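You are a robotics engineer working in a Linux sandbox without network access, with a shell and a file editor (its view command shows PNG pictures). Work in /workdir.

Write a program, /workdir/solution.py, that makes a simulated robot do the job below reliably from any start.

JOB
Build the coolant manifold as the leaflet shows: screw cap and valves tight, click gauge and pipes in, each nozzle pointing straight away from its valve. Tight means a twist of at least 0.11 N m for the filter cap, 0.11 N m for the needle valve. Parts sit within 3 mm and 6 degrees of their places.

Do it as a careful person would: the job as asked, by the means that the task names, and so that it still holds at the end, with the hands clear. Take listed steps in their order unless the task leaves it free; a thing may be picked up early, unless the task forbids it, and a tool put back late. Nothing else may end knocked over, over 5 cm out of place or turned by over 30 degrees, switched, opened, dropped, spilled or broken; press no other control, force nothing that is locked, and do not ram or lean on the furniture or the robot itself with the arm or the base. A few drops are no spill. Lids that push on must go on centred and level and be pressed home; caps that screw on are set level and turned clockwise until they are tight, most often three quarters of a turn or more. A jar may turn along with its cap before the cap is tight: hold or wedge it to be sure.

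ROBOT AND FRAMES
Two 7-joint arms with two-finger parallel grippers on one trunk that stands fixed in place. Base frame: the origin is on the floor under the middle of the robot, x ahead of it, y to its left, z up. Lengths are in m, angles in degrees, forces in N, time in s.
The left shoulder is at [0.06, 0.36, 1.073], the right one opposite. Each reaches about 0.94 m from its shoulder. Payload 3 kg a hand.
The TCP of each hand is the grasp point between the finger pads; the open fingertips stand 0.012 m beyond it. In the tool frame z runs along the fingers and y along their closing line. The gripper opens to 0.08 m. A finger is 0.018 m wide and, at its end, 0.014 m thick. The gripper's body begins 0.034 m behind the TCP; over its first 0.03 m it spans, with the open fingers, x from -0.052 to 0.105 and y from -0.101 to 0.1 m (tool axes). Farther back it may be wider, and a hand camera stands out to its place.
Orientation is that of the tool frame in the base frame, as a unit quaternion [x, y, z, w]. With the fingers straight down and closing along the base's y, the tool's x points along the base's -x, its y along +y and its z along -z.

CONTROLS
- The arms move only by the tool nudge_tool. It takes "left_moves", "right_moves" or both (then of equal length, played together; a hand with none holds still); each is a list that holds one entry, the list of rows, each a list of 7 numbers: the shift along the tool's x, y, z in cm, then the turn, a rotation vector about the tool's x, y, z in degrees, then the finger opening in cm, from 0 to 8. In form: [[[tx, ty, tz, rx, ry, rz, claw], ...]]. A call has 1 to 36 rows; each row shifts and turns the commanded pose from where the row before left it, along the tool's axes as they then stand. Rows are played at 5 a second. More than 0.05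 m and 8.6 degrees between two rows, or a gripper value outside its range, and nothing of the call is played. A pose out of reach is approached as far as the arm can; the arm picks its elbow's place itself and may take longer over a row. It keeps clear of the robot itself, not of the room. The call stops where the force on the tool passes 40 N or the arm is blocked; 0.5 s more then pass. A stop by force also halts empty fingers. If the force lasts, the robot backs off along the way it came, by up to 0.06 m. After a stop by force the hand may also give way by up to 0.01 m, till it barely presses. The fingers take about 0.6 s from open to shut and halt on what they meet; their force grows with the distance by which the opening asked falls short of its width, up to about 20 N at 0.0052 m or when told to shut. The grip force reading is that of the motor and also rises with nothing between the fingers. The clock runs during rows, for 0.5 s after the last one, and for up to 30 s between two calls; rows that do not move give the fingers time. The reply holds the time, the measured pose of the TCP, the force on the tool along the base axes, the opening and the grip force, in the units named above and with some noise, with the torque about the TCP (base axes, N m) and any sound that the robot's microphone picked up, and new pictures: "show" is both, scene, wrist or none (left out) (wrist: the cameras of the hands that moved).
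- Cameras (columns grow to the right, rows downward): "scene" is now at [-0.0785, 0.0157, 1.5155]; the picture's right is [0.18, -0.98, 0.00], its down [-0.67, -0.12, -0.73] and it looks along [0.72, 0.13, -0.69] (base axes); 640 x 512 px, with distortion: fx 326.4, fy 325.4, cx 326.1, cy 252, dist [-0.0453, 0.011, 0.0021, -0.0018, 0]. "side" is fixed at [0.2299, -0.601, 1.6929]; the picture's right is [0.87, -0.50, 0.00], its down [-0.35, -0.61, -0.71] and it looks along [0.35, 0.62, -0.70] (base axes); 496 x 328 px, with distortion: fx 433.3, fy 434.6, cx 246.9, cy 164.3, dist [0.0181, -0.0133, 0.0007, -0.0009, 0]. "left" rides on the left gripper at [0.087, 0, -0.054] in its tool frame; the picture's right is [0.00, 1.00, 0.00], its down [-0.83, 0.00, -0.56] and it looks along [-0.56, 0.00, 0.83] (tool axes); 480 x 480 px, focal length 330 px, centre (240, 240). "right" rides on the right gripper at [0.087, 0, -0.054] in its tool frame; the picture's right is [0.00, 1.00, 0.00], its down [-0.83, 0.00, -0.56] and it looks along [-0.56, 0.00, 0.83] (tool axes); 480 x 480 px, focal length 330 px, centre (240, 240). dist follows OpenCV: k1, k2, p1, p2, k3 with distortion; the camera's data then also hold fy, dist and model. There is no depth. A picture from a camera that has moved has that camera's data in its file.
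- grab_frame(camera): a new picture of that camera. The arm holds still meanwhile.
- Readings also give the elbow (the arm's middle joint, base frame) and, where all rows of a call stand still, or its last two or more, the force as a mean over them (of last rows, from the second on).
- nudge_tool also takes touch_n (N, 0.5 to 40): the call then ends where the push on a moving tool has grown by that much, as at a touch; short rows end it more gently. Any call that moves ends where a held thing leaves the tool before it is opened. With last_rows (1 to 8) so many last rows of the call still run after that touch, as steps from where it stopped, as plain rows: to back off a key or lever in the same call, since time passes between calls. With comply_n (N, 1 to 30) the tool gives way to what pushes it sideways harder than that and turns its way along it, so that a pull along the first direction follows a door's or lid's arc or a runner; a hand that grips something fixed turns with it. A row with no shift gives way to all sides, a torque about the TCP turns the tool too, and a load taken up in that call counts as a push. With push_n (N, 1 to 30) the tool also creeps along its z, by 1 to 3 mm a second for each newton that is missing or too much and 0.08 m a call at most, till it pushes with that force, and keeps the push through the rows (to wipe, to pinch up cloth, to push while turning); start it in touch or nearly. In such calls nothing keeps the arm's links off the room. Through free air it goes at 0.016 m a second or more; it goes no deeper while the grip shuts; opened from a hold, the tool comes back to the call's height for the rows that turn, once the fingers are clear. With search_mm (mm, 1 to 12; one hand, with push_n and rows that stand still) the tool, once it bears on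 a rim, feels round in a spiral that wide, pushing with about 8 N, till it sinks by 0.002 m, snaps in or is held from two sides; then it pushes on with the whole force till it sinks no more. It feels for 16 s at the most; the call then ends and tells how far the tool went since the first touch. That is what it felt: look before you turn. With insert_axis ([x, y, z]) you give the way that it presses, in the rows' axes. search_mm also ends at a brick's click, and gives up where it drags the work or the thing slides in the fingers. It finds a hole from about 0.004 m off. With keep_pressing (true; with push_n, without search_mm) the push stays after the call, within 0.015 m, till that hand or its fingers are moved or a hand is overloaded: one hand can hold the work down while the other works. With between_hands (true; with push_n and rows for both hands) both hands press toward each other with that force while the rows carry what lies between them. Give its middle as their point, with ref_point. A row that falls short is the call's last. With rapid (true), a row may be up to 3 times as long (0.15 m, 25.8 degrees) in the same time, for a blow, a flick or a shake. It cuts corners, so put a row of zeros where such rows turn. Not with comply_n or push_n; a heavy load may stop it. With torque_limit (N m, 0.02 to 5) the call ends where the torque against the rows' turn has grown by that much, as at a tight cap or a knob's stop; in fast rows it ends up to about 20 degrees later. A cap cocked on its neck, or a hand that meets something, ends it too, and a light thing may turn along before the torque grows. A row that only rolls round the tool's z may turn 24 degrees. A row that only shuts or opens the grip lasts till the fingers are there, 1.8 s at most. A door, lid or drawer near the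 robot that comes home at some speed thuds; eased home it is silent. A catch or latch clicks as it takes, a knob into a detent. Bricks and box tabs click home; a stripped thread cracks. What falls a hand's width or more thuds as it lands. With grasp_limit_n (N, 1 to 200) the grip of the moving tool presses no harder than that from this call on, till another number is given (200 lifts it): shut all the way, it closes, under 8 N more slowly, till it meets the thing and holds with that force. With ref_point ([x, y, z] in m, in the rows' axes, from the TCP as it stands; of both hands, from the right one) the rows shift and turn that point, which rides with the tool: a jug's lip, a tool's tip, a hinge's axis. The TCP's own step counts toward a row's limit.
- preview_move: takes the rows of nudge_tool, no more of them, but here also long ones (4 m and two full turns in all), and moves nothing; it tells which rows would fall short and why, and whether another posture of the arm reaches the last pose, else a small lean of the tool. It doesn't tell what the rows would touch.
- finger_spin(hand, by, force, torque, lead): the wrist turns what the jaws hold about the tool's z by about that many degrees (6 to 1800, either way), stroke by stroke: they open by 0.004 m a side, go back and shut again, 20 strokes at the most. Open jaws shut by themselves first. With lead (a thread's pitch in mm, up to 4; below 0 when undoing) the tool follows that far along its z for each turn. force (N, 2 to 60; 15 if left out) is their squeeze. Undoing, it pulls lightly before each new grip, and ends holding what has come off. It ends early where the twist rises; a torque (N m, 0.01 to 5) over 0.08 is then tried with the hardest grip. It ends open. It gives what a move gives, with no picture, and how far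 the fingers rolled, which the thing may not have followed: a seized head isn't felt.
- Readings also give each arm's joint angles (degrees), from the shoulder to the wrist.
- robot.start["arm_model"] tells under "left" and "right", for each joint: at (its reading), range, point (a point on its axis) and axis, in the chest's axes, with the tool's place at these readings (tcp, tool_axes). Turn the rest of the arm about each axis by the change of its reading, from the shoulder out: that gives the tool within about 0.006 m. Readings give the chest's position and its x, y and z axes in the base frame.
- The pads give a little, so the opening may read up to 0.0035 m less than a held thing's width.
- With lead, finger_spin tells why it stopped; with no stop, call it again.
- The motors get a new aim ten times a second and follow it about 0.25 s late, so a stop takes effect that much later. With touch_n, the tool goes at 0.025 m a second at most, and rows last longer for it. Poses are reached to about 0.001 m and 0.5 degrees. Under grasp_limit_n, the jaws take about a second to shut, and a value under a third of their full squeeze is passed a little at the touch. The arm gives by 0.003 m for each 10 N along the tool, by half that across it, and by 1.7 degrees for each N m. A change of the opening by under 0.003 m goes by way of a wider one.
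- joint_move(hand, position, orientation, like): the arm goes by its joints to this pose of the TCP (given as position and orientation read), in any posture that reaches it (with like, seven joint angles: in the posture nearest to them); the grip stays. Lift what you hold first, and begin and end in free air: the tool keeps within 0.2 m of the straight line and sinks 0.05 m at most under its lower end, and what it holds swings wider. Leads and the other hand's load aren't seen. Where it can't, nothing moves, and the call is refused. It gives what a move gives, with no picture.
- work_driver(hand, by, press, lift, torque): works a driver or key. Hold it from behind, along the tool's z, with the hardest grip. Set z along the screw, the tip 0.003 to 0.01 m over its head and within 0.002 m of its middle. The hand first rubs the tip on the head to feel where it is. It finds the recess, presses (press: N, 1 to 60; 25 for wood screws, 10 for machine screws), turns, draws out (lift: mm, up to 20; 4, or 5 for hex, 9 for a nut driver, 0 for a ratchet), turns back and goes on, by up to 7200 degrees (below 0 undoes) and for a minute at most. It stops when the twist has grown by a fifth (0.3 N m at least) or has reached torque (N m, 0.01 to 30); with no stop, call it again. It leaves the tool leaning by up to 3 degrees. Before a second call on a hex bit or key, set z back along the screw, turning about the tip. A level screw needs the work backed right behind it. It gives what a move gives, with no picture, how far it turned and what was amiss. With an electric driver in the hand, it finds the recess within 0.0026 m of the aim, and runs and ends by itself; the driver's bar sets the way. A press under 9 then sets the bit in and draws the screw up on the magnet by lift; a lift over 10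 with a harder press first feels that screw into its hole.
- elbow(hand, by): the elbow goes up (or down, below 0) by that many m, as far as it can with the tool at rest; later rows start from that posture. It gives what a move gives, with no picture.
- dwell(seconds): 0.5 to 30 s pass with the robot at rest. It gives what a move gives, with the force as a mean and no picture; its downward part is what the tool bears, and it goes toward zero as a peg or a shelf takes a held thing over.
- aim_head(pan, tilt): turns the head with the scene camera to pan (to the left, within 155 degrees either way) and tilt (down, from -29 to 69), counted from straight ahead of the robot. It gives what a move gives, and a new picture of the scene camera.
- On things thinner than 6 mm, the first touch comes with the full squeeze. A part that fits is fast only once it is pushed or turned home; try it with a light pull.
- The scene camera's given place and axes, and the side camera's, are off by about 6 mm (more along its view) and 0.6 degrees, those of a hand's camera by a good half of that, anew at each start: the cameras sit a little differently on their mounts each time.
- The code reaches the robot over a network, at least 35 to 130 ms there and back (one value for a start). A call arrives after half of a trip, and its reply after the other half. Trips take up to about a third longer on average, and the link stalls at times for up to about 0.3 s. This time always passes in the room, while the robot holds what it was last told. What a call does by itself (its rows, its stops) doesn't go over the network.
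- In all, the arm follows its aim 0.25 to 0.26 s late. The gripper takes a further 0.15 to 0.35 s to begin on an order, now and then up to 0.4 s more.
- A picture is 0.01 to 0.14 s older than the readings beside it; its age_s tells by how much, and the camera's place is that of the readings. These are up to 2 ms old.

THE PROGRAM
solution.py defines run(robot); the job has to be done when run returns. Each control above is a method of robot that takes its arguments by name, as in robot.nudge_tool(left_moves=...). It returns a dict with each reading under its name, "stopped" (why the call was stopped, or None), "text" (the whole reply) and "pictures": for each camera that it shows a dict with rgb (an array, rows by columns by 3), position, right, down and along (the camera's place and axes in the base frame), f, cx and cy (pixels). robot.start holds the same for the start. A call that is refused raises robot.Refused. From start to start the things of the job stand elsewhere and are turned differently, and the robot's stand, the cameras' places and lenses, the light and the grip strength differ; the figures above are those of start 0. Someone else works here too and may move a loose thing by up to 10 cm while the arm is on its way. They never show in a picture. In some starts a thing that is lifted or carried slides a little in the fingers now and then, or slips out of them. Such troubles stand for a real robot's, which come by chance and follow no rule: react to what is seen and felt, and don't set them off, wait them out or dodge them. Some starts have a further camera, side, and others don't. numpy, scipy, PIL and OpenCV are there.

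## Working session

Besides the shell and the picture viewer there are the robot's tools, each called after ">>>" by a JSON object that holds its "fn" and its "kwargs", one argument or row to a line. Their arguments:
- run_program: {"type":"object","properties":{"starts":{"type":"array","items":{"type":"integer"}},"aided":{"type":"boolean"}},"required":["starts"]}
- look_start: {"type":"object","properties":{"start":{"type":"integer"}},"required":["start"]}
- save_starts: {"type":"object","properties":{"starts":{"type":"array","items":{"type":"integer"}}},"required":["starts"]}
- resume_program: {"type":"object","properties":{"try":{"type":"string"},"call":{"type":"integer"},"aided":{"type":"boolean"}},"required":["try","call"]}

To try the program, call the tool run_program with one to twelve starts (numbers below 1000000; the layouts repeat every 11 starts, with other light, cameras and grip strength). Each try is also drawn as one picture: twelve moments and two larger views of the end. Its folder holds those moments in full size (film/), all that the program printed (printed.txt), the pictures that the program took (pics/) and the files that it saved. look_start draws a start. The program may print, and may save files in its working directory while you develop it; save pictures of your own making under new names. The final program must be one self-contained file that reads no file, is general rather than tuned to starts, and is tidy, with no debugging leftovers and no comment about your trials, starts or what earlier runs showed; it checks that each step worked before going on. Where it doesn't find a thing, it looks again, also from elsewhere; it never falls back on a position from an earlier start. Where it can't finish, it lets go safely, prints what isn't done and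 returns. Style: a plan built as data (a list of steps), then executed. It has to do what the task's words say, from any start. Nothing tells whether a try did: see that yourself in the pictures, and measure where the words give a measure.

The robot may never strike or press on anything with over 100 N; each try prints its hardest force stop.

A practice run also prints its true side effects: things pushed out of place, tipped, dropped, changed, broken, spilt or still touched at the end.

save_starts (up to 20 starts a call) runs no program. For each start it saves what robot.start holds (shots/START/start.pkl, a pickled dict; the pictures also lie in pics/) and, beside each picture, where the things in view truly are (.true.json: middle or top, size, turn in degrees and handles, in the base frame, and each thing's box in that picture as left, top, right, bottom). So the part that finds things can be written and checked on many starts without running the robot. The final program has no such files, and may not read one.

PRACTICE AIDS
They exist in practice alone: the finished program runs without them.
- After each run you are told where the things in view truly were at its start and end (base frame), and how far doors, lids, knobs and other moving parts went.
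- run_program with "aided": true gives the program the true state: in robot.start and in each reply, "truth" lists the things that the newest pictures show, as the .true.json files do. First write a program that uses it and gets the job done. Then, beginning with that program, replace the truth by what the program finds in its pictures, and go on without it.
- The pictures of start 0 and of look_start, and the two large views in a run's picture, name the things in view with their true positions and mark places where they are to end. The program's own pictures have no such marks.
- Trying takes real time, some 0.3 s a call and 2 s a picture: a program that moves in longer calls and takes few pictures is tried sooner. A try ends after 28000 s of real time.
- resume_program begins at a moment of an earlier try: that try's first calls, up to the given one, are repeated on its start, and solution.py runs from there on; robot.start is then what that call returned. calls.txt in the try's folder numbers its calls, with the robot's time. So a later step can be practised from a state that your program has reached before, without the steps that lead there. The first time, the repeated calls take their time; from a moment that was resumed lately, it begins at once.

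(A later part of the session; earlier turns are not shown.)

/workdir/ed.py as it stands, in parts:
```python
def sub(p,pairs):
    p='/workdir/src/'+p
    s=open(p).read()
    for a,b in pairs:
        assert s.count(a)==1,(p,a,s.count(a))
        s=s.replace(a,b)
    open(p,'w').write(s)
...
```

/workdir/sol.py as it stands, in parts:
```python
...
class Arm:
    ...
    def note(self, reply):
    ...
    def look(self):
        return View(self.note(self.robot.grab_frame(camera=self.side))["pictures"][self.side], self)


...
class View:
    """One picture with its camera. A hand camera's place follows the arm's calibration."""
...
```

```bash
cd /workdir && cat src/30_bench.py
```

```text
# ---------------------------------------------------------------- what is where, and where a hand can go

HAND = np.array([[(-12, -101, -42), (12, 101, -34)], [(-21, -102, -64), (21, 102, -42)],
                 [(-34, -104, -115), (34, 104, -64)], [(-55, -55, -260), (55, 55, -115)],
                 [(-53, -18, -86), (-20, 18, -44)], [(68, -24, -92), (110, 24, -47)]]) * MM
MOVE_COST, RISE_COST = 3.0, 50.0
BLOCK_LIFT = 10 * MM
PLUMB = np.array([[0, 0, 0], [0, 0, 1.0]])

# frame: the thing's frame on the tool once the pads have shut.
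# sure: the grasp tells how the part is turned about its axis, so that the part can be made fast from it.
Grasp = namedtuple("Grasp", "cost arm tool frame width opening sure")
# frame: the held thing's frame on the tool. shape, quality: what the camera saw of it when it was taken.
Held = namedtuple("Held", "arm thing frame width sure shape quality", defaults=(None,) * 4)


def box_gap(frames, box, points):
    """For each frame, the least distance between points and a box that rides in it."""
    if not len(points):
        return np.full(len(frames), np.inf)
    into, points = np.float32(inverse(frames)), np.float32(points)
    middle, half = np.float32(box.mean(-2)).reshape(-1, 3), np.float32(np.ptp(box, axis=-2) / 2).reshape(-1, 3)
    gaps = []
    for chunk in np.array_split(into, 1 + len(into) * len(points) // 100000):
        local = chunk[:, :3, :3] @ points.T + chunk[:, :3, 3:]
        gaps.append(np.min([(np.maximum(abs(local - m[:, None]) - h[:, None], 0) ** 2).sum(1).min(1, initial=9)
                            for m, h in zip(middle, half)], 0))
    return np.sqrt(np.concatenate(gaps))


def lowest(frames, box):
    """For each frame, the height of the lowest corner of its boxes above the table."""
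    up = frames[:, 2, :3]
    middle, half = box.mean(-2).reshape(-1, 3), np.ptp(box, axis=-2).reshape(-1, 3) / 2
    return (up @ middle.T - abs(up) @ half.T).min(1) + frames[:, 2, 3] - TABLE_Z


def hand_boxes(opening):
    finger = np.array([[(-9.5, 0, -12), (9.5, 15, 12.3)], [(-11, 2, -34), (11, 27, -12)]]) * MM + LEFT * opening / 2
    return np.vstack([HAND, finger, finger * [1, -1, 1]])


def hand_gap(tools, opening, points, arm=None):
    """For each tool pose, the room between points and the hand, with the wrist if the arm is given."""
    if len(tools) and len(points):
        middle = tools[:, :3, 3].mean(0)
        points = points[np.linalg.norm(points - middle, axis=1) < 0.33 + np.linalg.norm(tools[:, :3, 3] - middle, axis=1).max()]
    gap = box_gap(tools, hand_boxes(opening), points)
    if arm:
        back, z = tools[:, :3, 3] - 0.207 * tools[:, :3, 2], tools[:, :3, 2]
        inward = arm.model.shoulder + 0.15 * UP - back
        wrist = back + 0.088 * unit(inward - z * np.sum(inward * z, 1, keepdims=True))
        gap = np.minimum(gap, np.minimum(box_gap(pose(wrist), np.zeros((2, 3)), points), wrist[:, 2] - TABLE_Z) - 0.06)
    return gap


def clearance(arm, tools, opening, points, held=None, level=0.0):
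    """Likewise with what the hand holds, and with the table up to a level."""
    gap = np.minimum(hand_gap(tools, opening, points, arm), lowest(tools, hand_boxes(opening)) - level)
    if held:
        frames, box = tools @ held.frame, held.thing.kind.box
        gap = np.minimum(gap, np.minimum(box_gap(frames, box, points), lowest(frames, box) - level))
    return gap


def lean_of(tools):
    return angle_between(tools[..., :3, 2], -UP)


class Thing:
    """A thing on the table. step is the step whose hole it sits in, sunk how much of its foot is hidden."""

    def __init__(self, kind, frame=None, sunk=0.0):
        self.kind, self.frame, self.sunk, self.step, self.fast = kind, frame, sunk, None, False

    @property
    def upright(self):
        return angle_between(self.frame[:3, 2], UP) < 12

    @property
    def middle(self):
        return carry(self.frame, self.kind.box.mean(0))


class Bench:
    """What the robot knows of the table, and the plans that follow from it. Nothing here moves."""

    def __init__(self, arms, table, leaflet):
        self.arms, self.table = arms, table
        self.leaflet = np.vstack([leaflet + height * UP for height in np.arange(0.01, 0.32, 0.025)])
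        self.block = Thing(BLOCK)
        self.holders = []
        self.unknown = TALL.box[1, 2] + 0.01
        self.parts = [Thing(step.part) for step in PLAN]

    def mounted(self):
        return [part for part in self.parts if part.step]

    def set_block(self, frame):
        for part in self.mounted():
            part.frame = frame @ inverse(self.block.frame) @ part.frame
        self.block.frame = frame

    def block_shape(self, without=None):
        """The block as it looks by now."""
        parts = [part for part in self.mounted() if part is not without]
        shape = sum((marks for hole, marks in HOLES.items() if all(p.step.hole != hole for p in self.mounted())), BLOCK.shape)
        for part in parts:
            shape += part.kind.shape.above(part.sunk).placed(inverse(self.block.frame) @ part.frame)
        return shape

    def obstacles(self, *without):
        things = [thing for thing in [self.block] + self.holders + self.parts
                  if thing.frame is not None and thing not in without]
        return np.vstack([self.leaflet] + [carry(thing.frame, thing.kind.points) for thing in things])

    def table_margin(self, points):
        return np.min(np.array(TABLE_SIZE) / 2 - abs(carry(inverse(self.table), points.reshape(-1, 3))[:, :2]), 1).reshape(points.shape[:-1])

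    def in_the_open(self, place):
        """Whether a place is on the table and not behind the leaflet's foot."""
        hidden = len(self.leaflet) and cv2.pointPolygonTest(cv2.convexHull(np.float32(self.leaflet[:, :2])), tuple(place[:2]), False) > 0
        return self.table_margin(place) > -0.01 and not hidden

    def route(self, arm, start, goal, opening, points, held=None, highest=0.3):
        """The lowest clear way between two poses, or None. With the block it rather goes round things than over."""
        def room(tools):
            return clearance(arm, tools, opening, points, held)

        need = min(20 * MM, 0.8 * room(np.stack([start, goal])).min())
        way = arm.between(start, goal, 0.02)
        half = way[len(way) // 2]
        detours = [[], [pose(half[:3, 3], hand_axes(split_axes(half)[1]))]]
        if held and held.thing is self.block:
            aside = toward(heading(goal[:3, 3] - start[:3, 3]) + 90)
            detours += [[pose(half[:3, 3] + far * aside, frame[:3, :3])]
                        for far in (0, 0.05, -0.05, 0.11, -0.11) for frame in (start, goal, half)]
        for rise in (0, 0.02, 0.04, 0.06, 0.09, 0.12, 0.16, 0.22, 0.3):
            level = min(start[2, 3], goal[2, 3]) + rise
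            for detour in detours if rise <= highest else ():
                way = [raised(point, level) for point in (start, *detour, goal)]
                if any(self.table_margin(point[:3, 3]) < 0.06 for point in detour) and held:
                    continue
                tools = np.concatenate([arm.between(a, b, 0.015) for a, b in zip(way, way[1:])])
                if (room(tools[::4]).min() >= need and room(tools).min() >= need
                        and np.isfinite(arm.model.strain(np.concatenate([tools[1::2], way[1:]]), 2.0)).all()):
                    return way[int(level <= start[2, 3]):] + [goal] * int(level > goal[2, 3])
        return None

    def rate(self, arm, tools, opening, points, rise, gap_needed=2.5 * MM):
        """The cost of poses that the hand comes down to from above; infinite where it can't."""
        cost = np.where(lowest(tools, hand_boxes(opening)) > 1 * MM, arm.model.strain(tools), np.inf)
        for height in (0, rise / 3, rise * 2 / 3, rise):
            live = np.flatnonzero(np.isfinite(cost))
            gap = hand_gap(shifted(tools[live], height * UP), opening, points, arm)
            cost[live] += np.where(gap > gap_needed, (0.6 if height else 2.0) * ramp(gap, 10 * MM, 0) ** 2, np.inf)
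        live = np.flatnonzero(np.isfinite(cost))
        cost[live] += 0.3 * arm.model.strain(shifted(tools[live], rise * UP))
        return cost

    def viewpoints(self, arm, target, distance, count, held, off_plumb=32.0, facing=None, unlike=None):
        """Poses from which the hand's camera sees a target, as different as is comfortable."""
        bearing = float(arm.model.bearing(target))
        yaw, lean, span = combinations(bearing + np.arange(-180, 180, 15), (-25, -12, 0, 12, 25, 40), (1, 1.3, 1.7))
        camera = pose(axes=hand_axes(yaw, lean, bearing)) @ CAMERA_MOUNT
        aim = unit(camera[:, :3, 2] - 0.08 * camera[:, :3, 1])
        tools = pose(target - aim * distance * span[:, None] - camera[:, :3, 3], hand_axes(yaw, lean, bearing))
        cost = arm.model.strain(tools) + ((angle_between(aim, -UP) - off_plumb) / 20) ** 2 + (lean / 40) ** 2 + 4 * (span - 1)
        cost += 0 if facing is None else (wrap(yaw - facing) / 40) ** 2
        cost += 0.2 * (wrap(yaw - split_axes(arm.tool)[1]) / 180) ** 2
        live = np.flatnonzero(np.isfinite(cost))
        points = self.obstacles(held.thing) if held else self.obstacles()
        cost[live[clearance(arm, tools[live], OPEN, points, held, self.unknown) < 0.025]] = np.inf
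        chosen = []
        for _ in range(count):
            if unlike is not None:
                cost += 6 * ramp(angle_between(aim, unlike), 48, 0) ** 2
            if np.isfinite(cost.min()):
                chosen.append((cost.min(), tools[cost.argmin()]))
                unlike = aim[cost.argmin()]
                cost[cost.argmin()] = np.inf
        return chosen

    def grasps(self, part, without=(), spare=False):
        """The ways to take a part where it is, the best first; with spare, also the makeshift ones.

        A pipe that stands in a hole turns there as the pads shut, so it can be taken askew.
        """
        kind, frame = part.kind, part.frame
        points, own = self.obstacles(part, *without), carry(frame, kind.points)
        all_round, any_lean = np.arange(0, 360, 15), np.arange(-50, 51, 5)
        if part.upright and kind.bent:
            free = [twist for twist in (0, -20, 20, -36, 36, -50, 50) if not twist or box_gap(
                frame @ pose(axes=turn(UP, np.linspace(0, twist, 6))), kind.box * [[0, 1, 0], [1, 1, 1]] + [(kind.box[1, 2] - 12 * MM) * UP, 0 * UP], points).min() > 3 * MM]
            holds = [(kind.grip, kind.width, twist, (0, 180), any_lean, abs(twist) / 40) for twist in free]
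        elif part.upright:
            holds = [(kind.grip, kind.width, 0, all_round, (0, -10, 10, -20, 20, -30, 30, -40, 40, -48, 48), 0)]
        elif angle_between(frame[:3, 2], -UP) < 12:
            holds = [(kind.grip, kind.width, 0, all_round, (-45, 45, -25, 25, 0), 0)]
        else:
            main = (UP * max(42 * MM, kind.grip[2] - 18 * MM) if kind.bent else kind.grip, 0, kind.width)
            holds = [(point, width, 0, np.array([0, 180]) + 45 * axis, any_lean, min(rank, 1))
                     for rank, (point, axis, width) in enumerate([main] + kind.spare * spare)]
        found = []
        for play, tight in ((7 * MM, 0.0), (4 * MM, 1.0), (2 * MM, 2.5)):
            for point, width, twist, yaws, leans, extra in holds:
                taken = frame @ pose(axes=turn(UP, twist))
                yaw, lean = combinations(heading(taken[:3, 0 if abs(frame[2, 2]) > 0.95 else 2]) + np.array(yaws), leans)
                axes = hand_axes(yaw, lean)
                opening = width + 2 * MM + 2 * play + 26 * MM * math.tan(math.radians(abs(twist)))
                tools = pose(carry(taken, point) - 4 * MM * axes[:, :, 2], axes)
                tools = shifted(tools, UP * np.maximum(0, 1.6 * MM - lowest(tools, hand_boxes(opening)))[:, None])
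                tilt = angle_between(-axes[:, :, 2], frame[:3, 2])
                base = tight + extra + (np.minimum(tilt, 90) / 40) ** 2 + (lean / 60) ** 2 + 0.5 * (tilt > 5)
                base[hand_gap(tools, opening, own) < 1.5 * MM] = np.inf
                base[abs(carry(inverse(tools), carry(taken, point))[:, [0, 2]]).max(1) > 9 * MM] = np.inf
                if kind.bent and part.upright:
                    base += 0.5 * (axes[:, :, 0] @ taken[:3, 0] > 0)
                elif kind.bent:
                    base[hand_gap(tools, width + 3.4 * MM, own) < 1 * MM] = np.inf
                tools, base = tools[np.isfinite(base)], base[np.isfinite(base)]
                for arm in self.arms:
                    costs = base + self.rate(arm, tools, opening, points, 0.045, min(2.5 * MM, play / 2))
                    found += [Grasp(cost, arm, tool, inverse(tool) @ taken, width, opening, part.upright)
                              for cost, tool in zip(costs, tools) if np.isfinite(cost)]
            if found and min(grasp.cost for grasp in found) < 2.5 + tight:
                break
        return sorted(found, key=lambda grasp: grasp.cost)

    def put_costs(self, arm, part, in_hand, width, frames):
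        """The costs of bringing a held part to each of the frames."""
        tools = frames @ inverse(in_hand)
        cost = self.rate(arm, tools, width + 7 * MM, self.obstacles(part), 0.05, 1.5 * MM)
        return np.where(lean_of(tools) < 62, cost, np.inf)

    def seat_frames(self, step, any_facing=False):
        facings = np.arange(0, 360, 15.0) if step.facing is None or any_facing else np.array([step.facing], float)
        return self.block.frame @ seat(step, step.home, facings)

    def transfer(self, part, grasps, frames):
        """The best grasp that also lets the part down at one of the frames: (cost, grasp), or None."""
        groups = {}
        for grasp in grasps:
            group = groups.setdefault((grasp.arm, grasp.width), {})
            if len(group) * len(frames) < 400:
                group.setdefault(tuple(grasp.frame[:3, 2 * (len(frames) > 1):].ravel().round(2)), grasp)
        plans = []
        for (arm, width), group in groups.items():
            own = list(group.values())
            in_hands = np.repeat([grasp.frame for grasp in own], len(frames), 0)
            cost = self.put_costs(arm, part, in_hands, width, np.tile(frames, (len(own), 1, 1)))
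            plans += [(grasp.cost + best, grasp) for grasp, best in zip(own, cost.reshape(len(own), -1).min(1)) if np.isfinite(best)]
        return min(plans, key=lambda plan: plan[0], default=None)

    def table_frames(self, part, step):
        """Frames for a part on bare places from which it can go on to its seat, in groups, the best first.

        It is stood up if it can stand; else it is laid with its foot away from the robot.
        """
        spots = Patch(self.table, np.array(TABLE_SIZE) / 2 - 0.08, 0.03).places.reshape(-1, 3)
        points = self.obstacles(part)
        room = box_gap(pose(spots), PLUMB, points)
        tall = box_gap(pose(spots), PLUMB, points[points[:, 2] > TABLE_Z + 0.05])
        hole = carry(self.block.frame, seat(step, 0)[:3, 3])
        costs = np.array([reach_cost(arm, spots) + reach_cost(arm, hole) for arm in self.arms])
        cost = costs.min(0) + np.where(room > 0.06, 2 * ramp(room, 0.11, 0.05) + 2 * ramp(tall, 0.2, 0.1), np.inf)
        cost += 4 * np.linalg.norm(spots - part.middle, axis=1)
        chosen = []
        while len(chosen) < 5 and np.isfinite(cost.min()):
            chosen.append(cost.argmin())
            cost[np.linalg.norm(spots - spots[chosen[-1]], axis=1) < 0.07] = np.inf
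        rests = [rest for rest, _ in part.kind.rests if rest[2, 2] > -0.5]
        for rest, index in itertools.product(rests, chosen):
            yaws = np.arange(0, 360, 15.0)
            if rest[2, 2] < 0.99:
                yaws = self.arms[costs[:, index].argmin()].model.bearing(spots[index]) + 180 - heading(rest[:3, 2]) + np.arange(-60, 61, 15)
            yield pose(spots[index] * [1, 1, 0], turn(UP, yaws)) @ shifted(rest, -carry(rest, part.kind.box.mean(0)) * [1, 1, 0])

    def block_costs(self, frames, steps):
        """For frames of the block: the cost of each of the steps to come, infinite where it can't be done."""
        loose = [part for part in self.parts if not part.step and part.frame is not None]
        points = self.obstacles(self.block, *self.mounted())
        tall = points[points[:, 2] > TABLE_Z + 0.07]
        costs, takers = [], {}
        for index, step in enumerate(steps):
            holes = carry(frames, seat(step, 0)[:3, 3])
            part = [part for part in loose if part.kind is step.part][sum(s.part is step.part for s in steps[:index]):][:1]
            gone = [other for other in loose if other.kind in [s.part for s in steps[:index]] and other.kind.bent]
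            gone += [self.block, *self.mounted()]
            grasps = (self.grasps(part[0], gone) or self.grasps(part[0], gone, True)) if part else []
            if step.part.bent and grasps and grasps[0].sure:
                cost = np.full(len(frames), np.inf)
                live = np.flatnonzero(np.isfinite(np.sum(costs, 0))) if costs else np.arange(len(frames))
                others = np.vstack([carry(seat(s, s.home), s.part.points) for s in PLAN[:PLAN.index(step)]] + [BLOCK.points])
                grasps = list({(grasp.arm, *grasp.frame.ravel().round(2)): grasp for grasp in grasps[::-1]}.values())
                grasps.sort(key=lambda grasp: grasp.cost)
                tools = np.array([seat(step, step.home) @ inverse(grasp.frame) for grasp in grasps])
                fits = np.flatnonzero(hand_gap(tools, step.part.width + 7 * MM, others) > 3 * MM)
                for which in fits[:6]:
                    there = frames[live] @ tools[which]
                    arm = grasps[which].arm
                    own = arm.model.strain(there)
                    fine = np.isfinite(own)
                    own[fine] += arm.model.strain(shifted(there[fine], 0.05 * UP))
                    own[fine] += np.where(hand_gap(there[fine], 0.02, tall[::3], arm) > 0.025, 0, np.inf)
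                    cost[live] = np.minimum(cost[live], 0.6 * own + grasps[which].cost - grasps[0].cost)
            else:
                cost = np.min([reach_cost(arm, holes) + min([5.0 if grasps else 0.0] + [g.cost - grasps[0].cost for g in grasps if g.arm is arm])
                               for arm in self.arms], 0)
                room = box_gap(pose(holes), PLUMB, tall[::3])
                cost += np.where(room > 0.115, ramp(room, 0.15, 0.115), np.inf)
            costs.append(cost)
        return np.array(costs).T

    def block_goals(self, steps):
        """Free places for the block, the best first: (frame, the number of steps that it serves, cost).

        Its own place is among them, and comes cheaper by the trouble of a move.
        """
        spots = Patch(self.table @ pose(-0.15 * AHEAD), (0.15, 0.55), 0.025).places.reshape(-1, 3)
        spots = spots[np.isfinite(np.min([reach_cost(arm, spots) for arm in self.arms], 0))]
        index, yaw = combinations(np.arange(len(spots)), heading(self.table[:3, 0]) + np.arange(0, 360, 15))
        frames = pose(spots[index.astype(int)], turn(UP, yaw))
        edge = self.table_margin(carry(frames, np.c_[(*combinations((-115, 115), (-32, 32), [0]),)] * MM)).min(1)
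        frames, edge = frames[edge > 0.025], edge[edge > 0.025]
        points = self.obstacles(self.block, *self.mounted()) * [1, 1, 0] + TABLE_Z * UP
        room = box_gap(frames, BLOCK.box, np.unique((points * 2).round(2) / 2, axis=0))
        trouble = (MOVE_COST + 4 * ramp(room, 0.05, 0.02) ** 2 + 2 * ramp(edge, 0.06, 0.02) ** 2
                   + 4 * np.linalg.norm(frames[:, :3, 3] - self.block.frame[:3, 3], axis=1)
                   + angle_between(frames[:, :3, 0], self.block.frame[:3, 0]) / 180)
        frames = np.concatenate([self.block.frame[None], frames[room > 0.025]])
        left = np.arange(len(steps))[::-1]
        total = np.cumsum(self.block_costs(frames, steps), 1) + (left > 0) * (MOVE_COST + 2 + 0.6 * left)
        total += np.append(0, trouble[room > 0.025])[:, None]
        order = [i for i in np.argsort(total.min(1)) if np.isfinite(total[i].min())]
        return [(frames[i] if i else self.block.frame, total[i].argmin() + 1, total[i].min()) for i in order]

    def block_grasps(self, frame, spots, tilts=(0,)):
        """Grasps across the block at a frame; each tool pose is given on the block."""
        x, z, yaw, lean, tilt = combinations(spots, (19, 26), (0, 180), (0, -15, 15, -30, 30, -45, 45), tilts)
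        tools = pose(np.c_[x, 0 * x, z] * MM, turn(AHEAD, tilt) @ hand_axes(yaw, lean))
        tools = shifted(tools, UP * np.maximum(0, 3 * MM - lowest(frame @ tools, hand_boxes(OPEN)))[:, None])
        points = np.vstack([self.obstacles(self.block, *self.mounted())]
                           + [carry(frame @ inverse(self.block.frame) @ p.frame, p.kind.points) for p in self.mounted()]
                           + [carry(frame, BLOCK.points[BLOCK.points[:, 2] > 0.032])])
        base = (lean / 40) ** 2 + (tilt / 8) ** 2 + (z - 19) / 20 + abs(x - np.mean(spots)) / 40
        return tools, [base + self.rate(arm, frame @ tools, OPEN, points, 0.06) for arm in self.arms]

    def plan_carry(self, goals):
        """How to lift the block to one of the goals: (grasp, the tool's pose there, steps served), or None."""
        tools, here = self.block_grasps(self.block.frame, [BLOCK_BALANCE])
        points = self.obstacles(self.block, *self.mounted())
        best, plan, tried = np.inf, None, []
        for frame, served, cost in goals:
            if len(tried) > 80 or cost + np.min(here) >= best - 0.3:
                break
            if any(np.abs(frame - other)[:3].dot([0.1, 0.1, 0, 1]).max() < 0.04 for other in tried + [self.block.frame]):
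                continue
            tried.append(frame)
            costs = cost + np.array(here) + self.block_grasps(frame, [BLOCK_BALANCE])[1]
            for arm, own in zip(self.arms, costs):
                if own.min() < best:
                    tool = tools[own.argmin()]
                    start, goal = (shifted(place @ tool, BLOCK_LIFT * UP) for place in (self.block.frame, frame))
                    held = Held(arm, self.block, inverse(tool))
                    way = self.route(arm, start, goal, BLOCK.size[1], points, held, min(0.3, (best - own.min()) / RISE_COST))
                    if way:
                        best = own.min() + RISE_COST * (max(point[2, 3] for point in way) - goal[2, 3])
                        plan = Grasp(best, arm, self.block.frame @ tool, held.frame, BLOCK.size[1], OPEN, True), frame @ tool, served
        return plan

    def plan_pull(self):
        """How to draw a block that is too far for lifting nearer: (grasp, the tool's pose then), or None."""
        tools, costs = self.block_grasps(self.block.frame, np.arange(-100, 101, 20), (0, -8, 8, -14, 14))
        points = self.obstacles(self.block, *self.mounted())
        best = (0.015, None)
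        for arm, cost in zip(self.arms, costs):
            if np.isfinite(cost.min()):
                tool = self.block.frame @ tools[cost.argmin()]
                for aside in (0, -25, 25, -50, 50):
                    shifts = toward(arm.model.bearing(self.block.frame[:3, 3]) + 180 + aside) * np.arange(0, 0.091, 0.01)[:, None]
                    room = box_gap(shifted(self.block.frame[None].repeat(len(shifts), 0), shifts), BLOCK.box, points)
                    clear = (room > min(0.015, room[0] - 1 * MM)) & (hand_gap(pose(tool[:3, 3] + shifts, tool[:3, :3]), 0.07, points, arm) > 4 * MM)
                    clear &= np.isfinite(arm.model.strain(pose(tool[:3, 3] + shifts, tool[:3, :3])))
                    shift = shifts[max(0, np.cumprod(clear).sum() - 1)]
                    gain = np.linalg.norm(shift) * math.cos(math.radians(aside)) / (1 + cost.min() / 10)
                    if gain > best[0]:
                        best = (gain, (Grasp(cost.min(), arm, tool, inverse(tool) @ self.block.frame, BLOCK.size[1], OPEN, False), shifted(tool, shift)))
        return best[1]


def reach_cost(arm, places):
    """The cost of working at places with the fingers straight down."""
    distance = np.linalg.norm((places - arm.model.shoulder)[..., :2], axis=-1)
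    return np.where((distance > 0.36) & (distance < 0.765), 1.5 * ramp(distance, 0.68, 0.765) ** 2 + ramp(distance, 0.5, 0.36), np.inf)
```

```bash
cd /workdir && cat src/40_scout.py; cat build.sh ed.py
```

```text
# ---------------------------------------------------------------- moving about and looking

GOOD_FIT = 0.42


class Scout:
    """Takes the hands about the table, and keeps the bench's picture of it true."""

    def __init__(self, robot):
        self.robot = robot
        self.arms = [Arm(robot, side) for side in ("left", "right")]
        self.pan = float(robot.start["head pan, tilt"][0])
        self.bench = None
        self.busy = None
        self.held = None
        self.sightings = {arm: [] for arm in self.arms}

    def park(self, arm):
        side = 1 if arm.side == "left" else -1
        bearing = self.pan + 55 * side
        goal = pose((arm.model.shoulder + 0.40 * toward(bearing)) * [1, 1, 0] + 1.12 * UP, hand_axes(bearing - 45 * side))
        if arm is self.busy:
            self.go(arm, goal)
        else:
            arm.move(raised(arm.tool, 1.1), goal)
        self.busy = None

    def go(self, arm, goal, without=(), step=0.035):
        """Takes a hand, and what it holds, to a pose by a clear way. The other hand makes room."""
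        if self.busy not in (None, arm):
            self.park(self.busy)
        self.busy = arm
        points = self.bench.obstacles(*without, self.held and self.held.thing)
        way = self.bench.route(arm, arm.tool, goal, max(arm.width, arm.opening), points, self.held)
        log("go", arm.side, goal, way and [round(w[2, 3], 3) for w in way])
        if way is None:
            top = pose((arm.model.shoulder + 0.55 * toward(arm.model.bearing(goal[:3, 3]))) * [1, 1, 0] + 1.03 * UP,
                       hand_axes(split_axes(goal)[1]))
            way = [raised(arm.tool, 0.96), top, raised(goal, 0.96), goal]
        arm.move(*way, step=step)

    def look_at(self, target, distance, count=1, arm=None, **wishes):
        """Pictures of a place from different sides, by the given hand or the one that has it easiest."""
        arms = [self.held.arm] if self.held else [arm] if arm else [a for a in self.arms if self.sightings[a]] or self.arms
        options = [(self.bench.viewpoints(arm, target, distance, count, self.held, **wishes), arm) for arm in arms]
        poses, arm = min(options, key=lambda o: sum(cost - 50 for cost, _ in o[0]) + 0.7 * (o[1] is not self.busy))
        views = []
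        for _, tool in sorted(poses, key=lambda p: arm.model.roll(split_axes(p[1])[1], target)):
            if not self.held:
                arm.opening = OPEN
            try:
                self.go(arm, tool)
            except Setback as trouble:
                if "out of reach" not in str(trouble):
                    raise
            views.append(arm.look())
            if self.held:
                self.see_held(views[-1])
        return views

    def see_held(self, view):
        """Measures whether the held part has slid between the pads, and notes what it hides."""
        held, tool = self.held, view.tool
        start, pivot = tool @ held.frame, inverse(held.frame)[:3, 3]
        axes = np.column_stack([unit(np.cross(tool[:3, 1], UP)), tool[:3, 1], UP])
        ways = [-UP] + [tool[:3, 2]] * int(lean_of(tool) > 15)
        slides = [0 * UP] + [way * far * MM for way in ways for far in (-3, 3, 6, 9, 12, 15)]
        fits = [fit_shape(held.shape, shifted(start, slide), [view], [0.3, 0.1, 2, 0, 0.3, 0], (2, 1, 0.7), axes, pivot) for slide in slides]
        frame, quality = max(fits, key=lambda fit: fit[1] - 6 * np.linalg.norm((fit[0] - start)[:3, 3]))
        if quality < 0.7 * held.quality:
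            tips = [tool @ pose(axes=turn(LEFT, tip)) @ inverse(tool) @ frame for tip in np.arange(-30, 31, 10.0)]
            fits = [fit_shape(held.shape, tip, [view], [4, 0.3, 4, 0, 6, 0], (6, 4, 2, 1, 0.7), axes, pivot) for tip in tips]
            frame, quality = max([(frame, quality + 0.1)] + fits, key=lambda fit: fit[1])
        log("held", quality, held.quality, ((frame - start)[:3, 3] @ axes / MM).round(1), angle_between(frame[:3, 2], start[:3, 2]))
        dump("held", held.arm, held.thing, held.frame, view)
        if quality > GOOD_FIT and np.linalg.norm((frame - start)[:3, 3]) > 1.2 * MM:
            self.held = held._replace(frame=inverse(tool) @ frame)
        view.load = held.thing.kind.shape.placed(tool @ self.held.frame)

    def sweep(self, aside=0.0, distance=0.40):
        """Pictures of all the front of the table."""
        facing = heading(self.bench.table[:3, 0]) + aside
        return [view for y in np.linspace(0.48, -0.48, 6) for view in self.look_at(
            carry(self.bench.table, [-0.13, y, 0.03]), distance, off_plumb=22.0, facing=facing)]

    @property
    def front(self):
        return Patch(self.bench.table @ pose(-0.11 * AHEAD), (0.24, 0.6))

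    def calibrate(self, arm, distance):
        """Works out from the block's holes how the hand's camera really sits."""
        bench = self.bench
        views = self.look_at(bench.block.middle, distance, 3, arm)
        if views and not self.see_block(views, 0.25):
            raise Setback("the block is not where it was")
        seen = [sighting for sighting in (sight_block(bench.block_shape(), bench.block.frame, view) for view in views) if sighting]
        if len(seen) > 1:
            mount, miss = fit_mount(self.sightings[arm] + [(bench.block.frame, seen)])
            if miss > 0.8:
                raise Setback("the pictures of the block don't agree")
            arm.mount = mount
            self.sightings[arm].append((bench.block.frame, seen))
            self.see_block(views)

    def survey(self):
        """Finds the table and everything on it."""
        for arm in self.arms:
            self.park(arm)
        table, leaflet = find_table(View(self.robot.aim_head(pan=self.pan, tilt=40)["pictures"]["scene"]))
        bench = self.bench = Bench(self.arms, table, leaflet)
        views = self.sweep()
        if not self.spot_block(views, self.front):
            self.find_block()
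        for arm in self.arms[::-1]:
            for _ in range(3):
                try:
                    self.calibrate(arm, 0.25)
                    break
                except Setback:
                    self.find_block()
        bench.arms = [arm for arm in self.arms if self.sightings[arm]]
        for aside in (50, -50, None):
            self.spot_holders(views, self.front)
            self.spot_parts([part for part in bench.parts if part.frame is None], views, self.front)
            if aside is None or (len(bench.holders) == 2 and all(part.frame is not None for part in bench.parts)):
                break
            views = self.sweep(aside, 0.34)
        bench.unknown = 0.045

    def see_block(self, views, least=GOOD_FIT, without=None):
        """Measures the block near where it was; tells whether it is there."""
        bench = self.bench
        shape = bench.block_shape(without)
        frame, quality = fit_shape(shape, bench.block.frame, views, [2, 2, 0, 0, 0, 0.7], (2, 1, 1))
        if quality < 0.8:
            wide = fit_shape(shape, bench.block.frame, views, [10, 10, 0, 0, 0, 3], (8, 5, 3, 2, 1, 1))
            frame, quality = wide if wide[1] > quality + 0.03 else (frame, quality)
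        log("block", quality, frame, bench.block.frame)
        if quality > least:
            bench.set_block(frame)
        return quality > least

    def spot_block(self, views, patch):
        bench = self.bench
        known = bench.block.frame is not None
        found = find_plates(BLOCK, bench.block_shape() if known else sum(HOLES.values(), BLOCK.shape), views, patch)
        if found and found[0][1] > 0.5:
            bench.set_block(found[0][0])
            return True
        return False

    def find_block(self):
        """Looks for the block round where it was, then all over the table."""
        block = self.bench.block
        if block.frame is not None:
            views = self.look_at(block.middle, 0.32, 1, off_plumb=20.0)
            if self.see_block(views, 0.6) or self.spot_block(views, Patch(block.frame, (0.3, 0.3))):
                return
        for aside in (40, -40):
            if self.spot_block(self.sweep(aside), self.front):
                return
        raise Setback("the block is not to be found")

    def spot_holders(self, views, patch):
        """Finds the two holders, and the pipes that stand in theirs."""
        bench = self.bench
        for plate in (VALVE_HOLDER, PIPE_HOLDER):
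            found = [frame for frame, quality in find_plates(plate, plate.shape, views, patch)
                     if quality > 0.62 and np.linalg.norm(frame[:3, 3] - bench.block.frame[:3, 3]) > 0.06]
            if found:
                bench.holders = [holder for holder in bench.holders if holder.kind is not plate] + [Thing(plate, found[0])]
        pipes = [part for part in bench.parts if part.kind.bent and not part.step and (part.frame is None or part.sunk)]
        for holder in bench.holders:
            if holder.kind is PIPE_HOLDER and pipes:
                close = self.look_at(holder.middle + 0.05 * UP, 0.30, 2, off_plumb=45.0)
                for pipe, (frame, quality) in zip(pipes, find_pipes([pipe.kind for pipe in pipes], holder.frame, close)):
                    log(pipe.kind.name, quality, frame, pipe.frame)
                    pipe.frame, pipe.sunk = (frame, 20 * MM) if quality > GOOD_FIT else (None, 0.0)

    def spot_parts(self, wanted, views, patch, level=0.0):
        """Looks for parts in pictures, and gives those that are found their frames."""
        bench = self.bench
        hits = [(quality, frame, kind) for kind in {part.kind: None for part in wanted} for frame, quality in find_parts(
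            kind, views, patch, [(shifted(rest, level * UP), key) for rest, key in kind.rests], 6) if quality > GOOD_FIT]
        wanted = list(wanted)
        for quality, frame, kind in sorted(hits, key=lambda hit: -hit[0]):
            part = next((part for part in wanted if part.kind is kind), None)
            middle = carry(frame, kind.points.mean(0))
            if part and box_gap(pose(middle)[None], np.zeros((2, 3)), bench.obstacles(*wanted))[0] > 8 * MM and bench.in_the_open(middle):
                log(kind.name, quality, frame, part.frame)
                part.frame, part.sunk = frame, 0.0
                wanted.remove(part)
        return not wanted

    def see_part(self, part, views):
        """Measures a part near where it was; tells whether it is there."""
        kind = part.kind
        if len(views) < 2:
            freedom = [5, 5, 0, 0, 0, 0 if part.upright and not kind.bent else 8]
        elif part.upright and not part.sunk:
            freedom = [5, 5, 0, 0, 0, 0]
        elif part.upright:
            freedom = [5, 5, 0.5, 0.5, 0.5, 8]
        else:
            freedom = [5, 5, 1.5, 3, 3, 8]
        frame, quality = fit_shape(kind.shape.above(part.sunk), part.frame, views, freedom, (6, 4, 2, 1, 1), pivot=kind.grip)
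        log(kind.name, quality, frame, part.frame)
        if quality > GOOD_FIT:
            part.frame = read_dial(frame, views) if kind is GAUGE and part.upright else frame
        return quality > GOOD_FIT

    def find_part(self, part):
        """Looks for a part round where it was, then all over the table."""
        part.step, searches = None, []
        if part.frame is not None:
            place = part.middle * [1, 1, 0] + (TABLE_Z + 0.02) * UP
            searches.append(lambda: (self.look_at(place, 0.30, 2, off_plumb=25.0), Patch(pose(place), (0.22, 0.22))))
        searches += [lambda aside=aside: (self.sweep(aside, 0.36), self.front) for aside in (0, 50, -50)]
        for search in searches:
            views, patch = search()
            if not self.see_block(views) and any(view.sees(self.bench.block.middle) for view in views):
                self.spot_block(views, patch)
            if part.kind.bent and part.sunk:
                self.spot_holders(views, patch)
                if part.frame is not None:
                    return
            if any(self.spot_parts([part], views, patch, level) for level in (0.0, 0.03, 0.02)):
                return
        part.frame = None
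        raise Setback("the %s is not to be found" % part.kind.name)


cat src/*.py > sol.py

def sub(p,pairs):
    p='/workdir/src/'+p
    s=open(p).read()
    for a,b in pairs:
        assert s.count(a)==1,(p,a,s.count(a))
        s=s.replace(a,b)
    open(p,'w').write(s)
def cut(p,a,b,new):
    p='/workdir/src/'+p
    s=open(p).read(); i=s.index(a); j=s.index(b,i+1) if b else len(s); open(p,'w').write(s[:i]+new+s[j:])
```

```bash
cd /workdir && cp ed.py /tmp/ed.py && python3 - <<'E'
exec(open('/tmp/ed.py').read())
sub('10_arm.py',[('View(self.note(self.robot.grab_frame(camera=self.side))["pictures"][self.side], self)','View(self.robot.grab_frame(camera=self.side)["pictures"][self.side], self)')])
sub('40_scout.py',[('way and [round(w[2, 3], 3) for w in way])','way and [int(w[2, 3] * 1000) for w in way])')])
E
sh build.sh && cp sol.py solution.py && python3 -m pyflakes solution.py 2>&1 | head; python3 -c "import solution"; ls runs
```

```text
python3.13: No module named pyflakes
002_start0
003_start1
004_start1
005_start1
006_start1
007_start1
008_start11
008_start12
008_start13
008_start14
008_start15
008_start16
008_start17
008_start18
008_start19
008_start20
008_start21
009_start4
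010_start4
010_start6
011_start11
011_start12
011_start13
011_start14
011_start15
011_start16
011_start17
011_start18
011_start19
011_start20
011_start21
```

>>> {"fn": "run_program", "kwargs": {
  "starts": [15,12]
}}

```text
start 15: the program ran to its end; ended at 486 s after 178 calls; force stops 0; side effects: mf valve1 is still touched; picture: runs/012_start15/film.png
truly, at the start (base frame, m): manifold block middle [0.728, 0.068, 0.759], turned 4.0 degrees; gauze strainer middle [0.648, -0.119, 0.764], turned 104.0 degrees; filter cap middle [0.607, -0.24, 0.756], turned -135.0 degrees; pressure gauge middle [0.606, 0.436, 0.766], turned 54.0 degrees; needle valve middle [0.848, 0.313, 0.758], turned -81.0 degrees; short nozzle pipe middle [0.834, -0.178, 0.784], turned 56.0 degrees; needle valve middle [0.773, 0.142, 0.758], turned 139.0 degrees; middle nozzle pipe middle [0.816, -0.219, 0.797], turned 81.0 degrees; needle valve middle [0.789, 0.276, 0.758], turned 162.0 degrees; tall nozzle pipe middle [0.859, -0.124, 0.809], turned 66.0 degrees; valve holder middle [0.715, 0.41, 0.75], turned -90.0 degrees
truly, at the end (base frame, m): manifold block middle [0.627, 0.071, 0.759], turned -91.0 degrees; gauze strainer middle [0.628, 0.146, 0.77], turned 104.0 degrees; filter cap middle [0.628, 0.146, 0.786], turned -126.0 degrees; pressure gauge middle [0.606, 0.436, 0.766], turned 54.0 degrees; needle valve middle [0.848, 0.313, 0.758], turned -81.0 degrees; short nozzle pipe middle [0.834, -0.178, 0.784], turned 56.0 degrees; needle valve middle [0.371, -0.624, 1.108], turned -69.0 degrees; middle nozzle pipe middle [0.816, -0.219, 0.797], turned 81.0 degrees; needle valve middle [0.789, 0.276, 0.758], turned 162.0 degrees; tall nozzle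 pipe middle [0.859, -0.124, 0.809], turned 66.0 degrees
  setback: the right arm stopped: out of reach
  setback: the right arm stopped: out of reach
  setback: the right arm stopped: out of reach
  setback: the right arm stopped: out of reach
  setback: the right arm stopped: out of reach
Not done: screw the first valve in; screw the second valve in; screw the third valve in; click the gauge in; click the short pipe in; click the middle pipe in; click the tall pipe in

start 12: the program ran to its end; ended at 963 s after 260 calls; force stops 0; side effects: none; picture: runs/012_start12/film.png
truly, at the start (base frame, m): manifold block middle [0.714, 0.155, 0.759], turned 162.0 degrees; gauze strainer middle [0.703, -0.018, 0.764], turned 169.0 degrees; filter cap middle [0.666, -0.261, 0.756], turned 76.0 degrees; pressure gauge middle [0.677, 0.57, 0.766], turned 41.0 degrees; needle valve middle [0.592, 0.494, 0.758], turned -171.0 degrees; short nozzle pipe middle [0.895, -0.091, 0.784], turned 60.0 degrees; needle valve middle [0.622, 0.323, 0.758], turned -34.0 degrees; middle nozzle pipe middle [0.88, -0.133, 0.797], turned 85.0 degrees; needle valve middle [0.737, 0.554, 0.758], turned -68.0 degrees; tall nozzle pipe middle [0.917, -0.036, 0.809], turned 70.0 degrees; valve holder middle [0.715, 0.41, 0.75], turned -90.0 degrees
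truly, at the end (base frame, m): manifold block middle [0.608, 0.122, 0.759], turned 89.0 degrees; gauze strainer middle [0.607, 0.047, 0.77], turned -177.0 degrees; filter cap middle [0.606, 0.047, 0.786], turned 112.0 degrees; pressure gauge middle [0.608, 0.097, 0.784], turned 88.0 degrees; needle valve middle [0.592, 0.188, 0.779], turned -151.0 degrees; short nozzle pipe middle [0.65, 0.14, 0.788], turned 90.0 degrees; needle valve middle [0.591, 0.141, 0.779], turned -33.0 degrees; middle nozzle pipe middle [0.651, 0.186, 0.8], turned 88.0 degrees; needle valve middle [0.593, 0.235, 0.779], turned -66.0 degrees; tall nozzle pipe middle [0.652, 0.235, 0.813], turned 93.0 degrees
```

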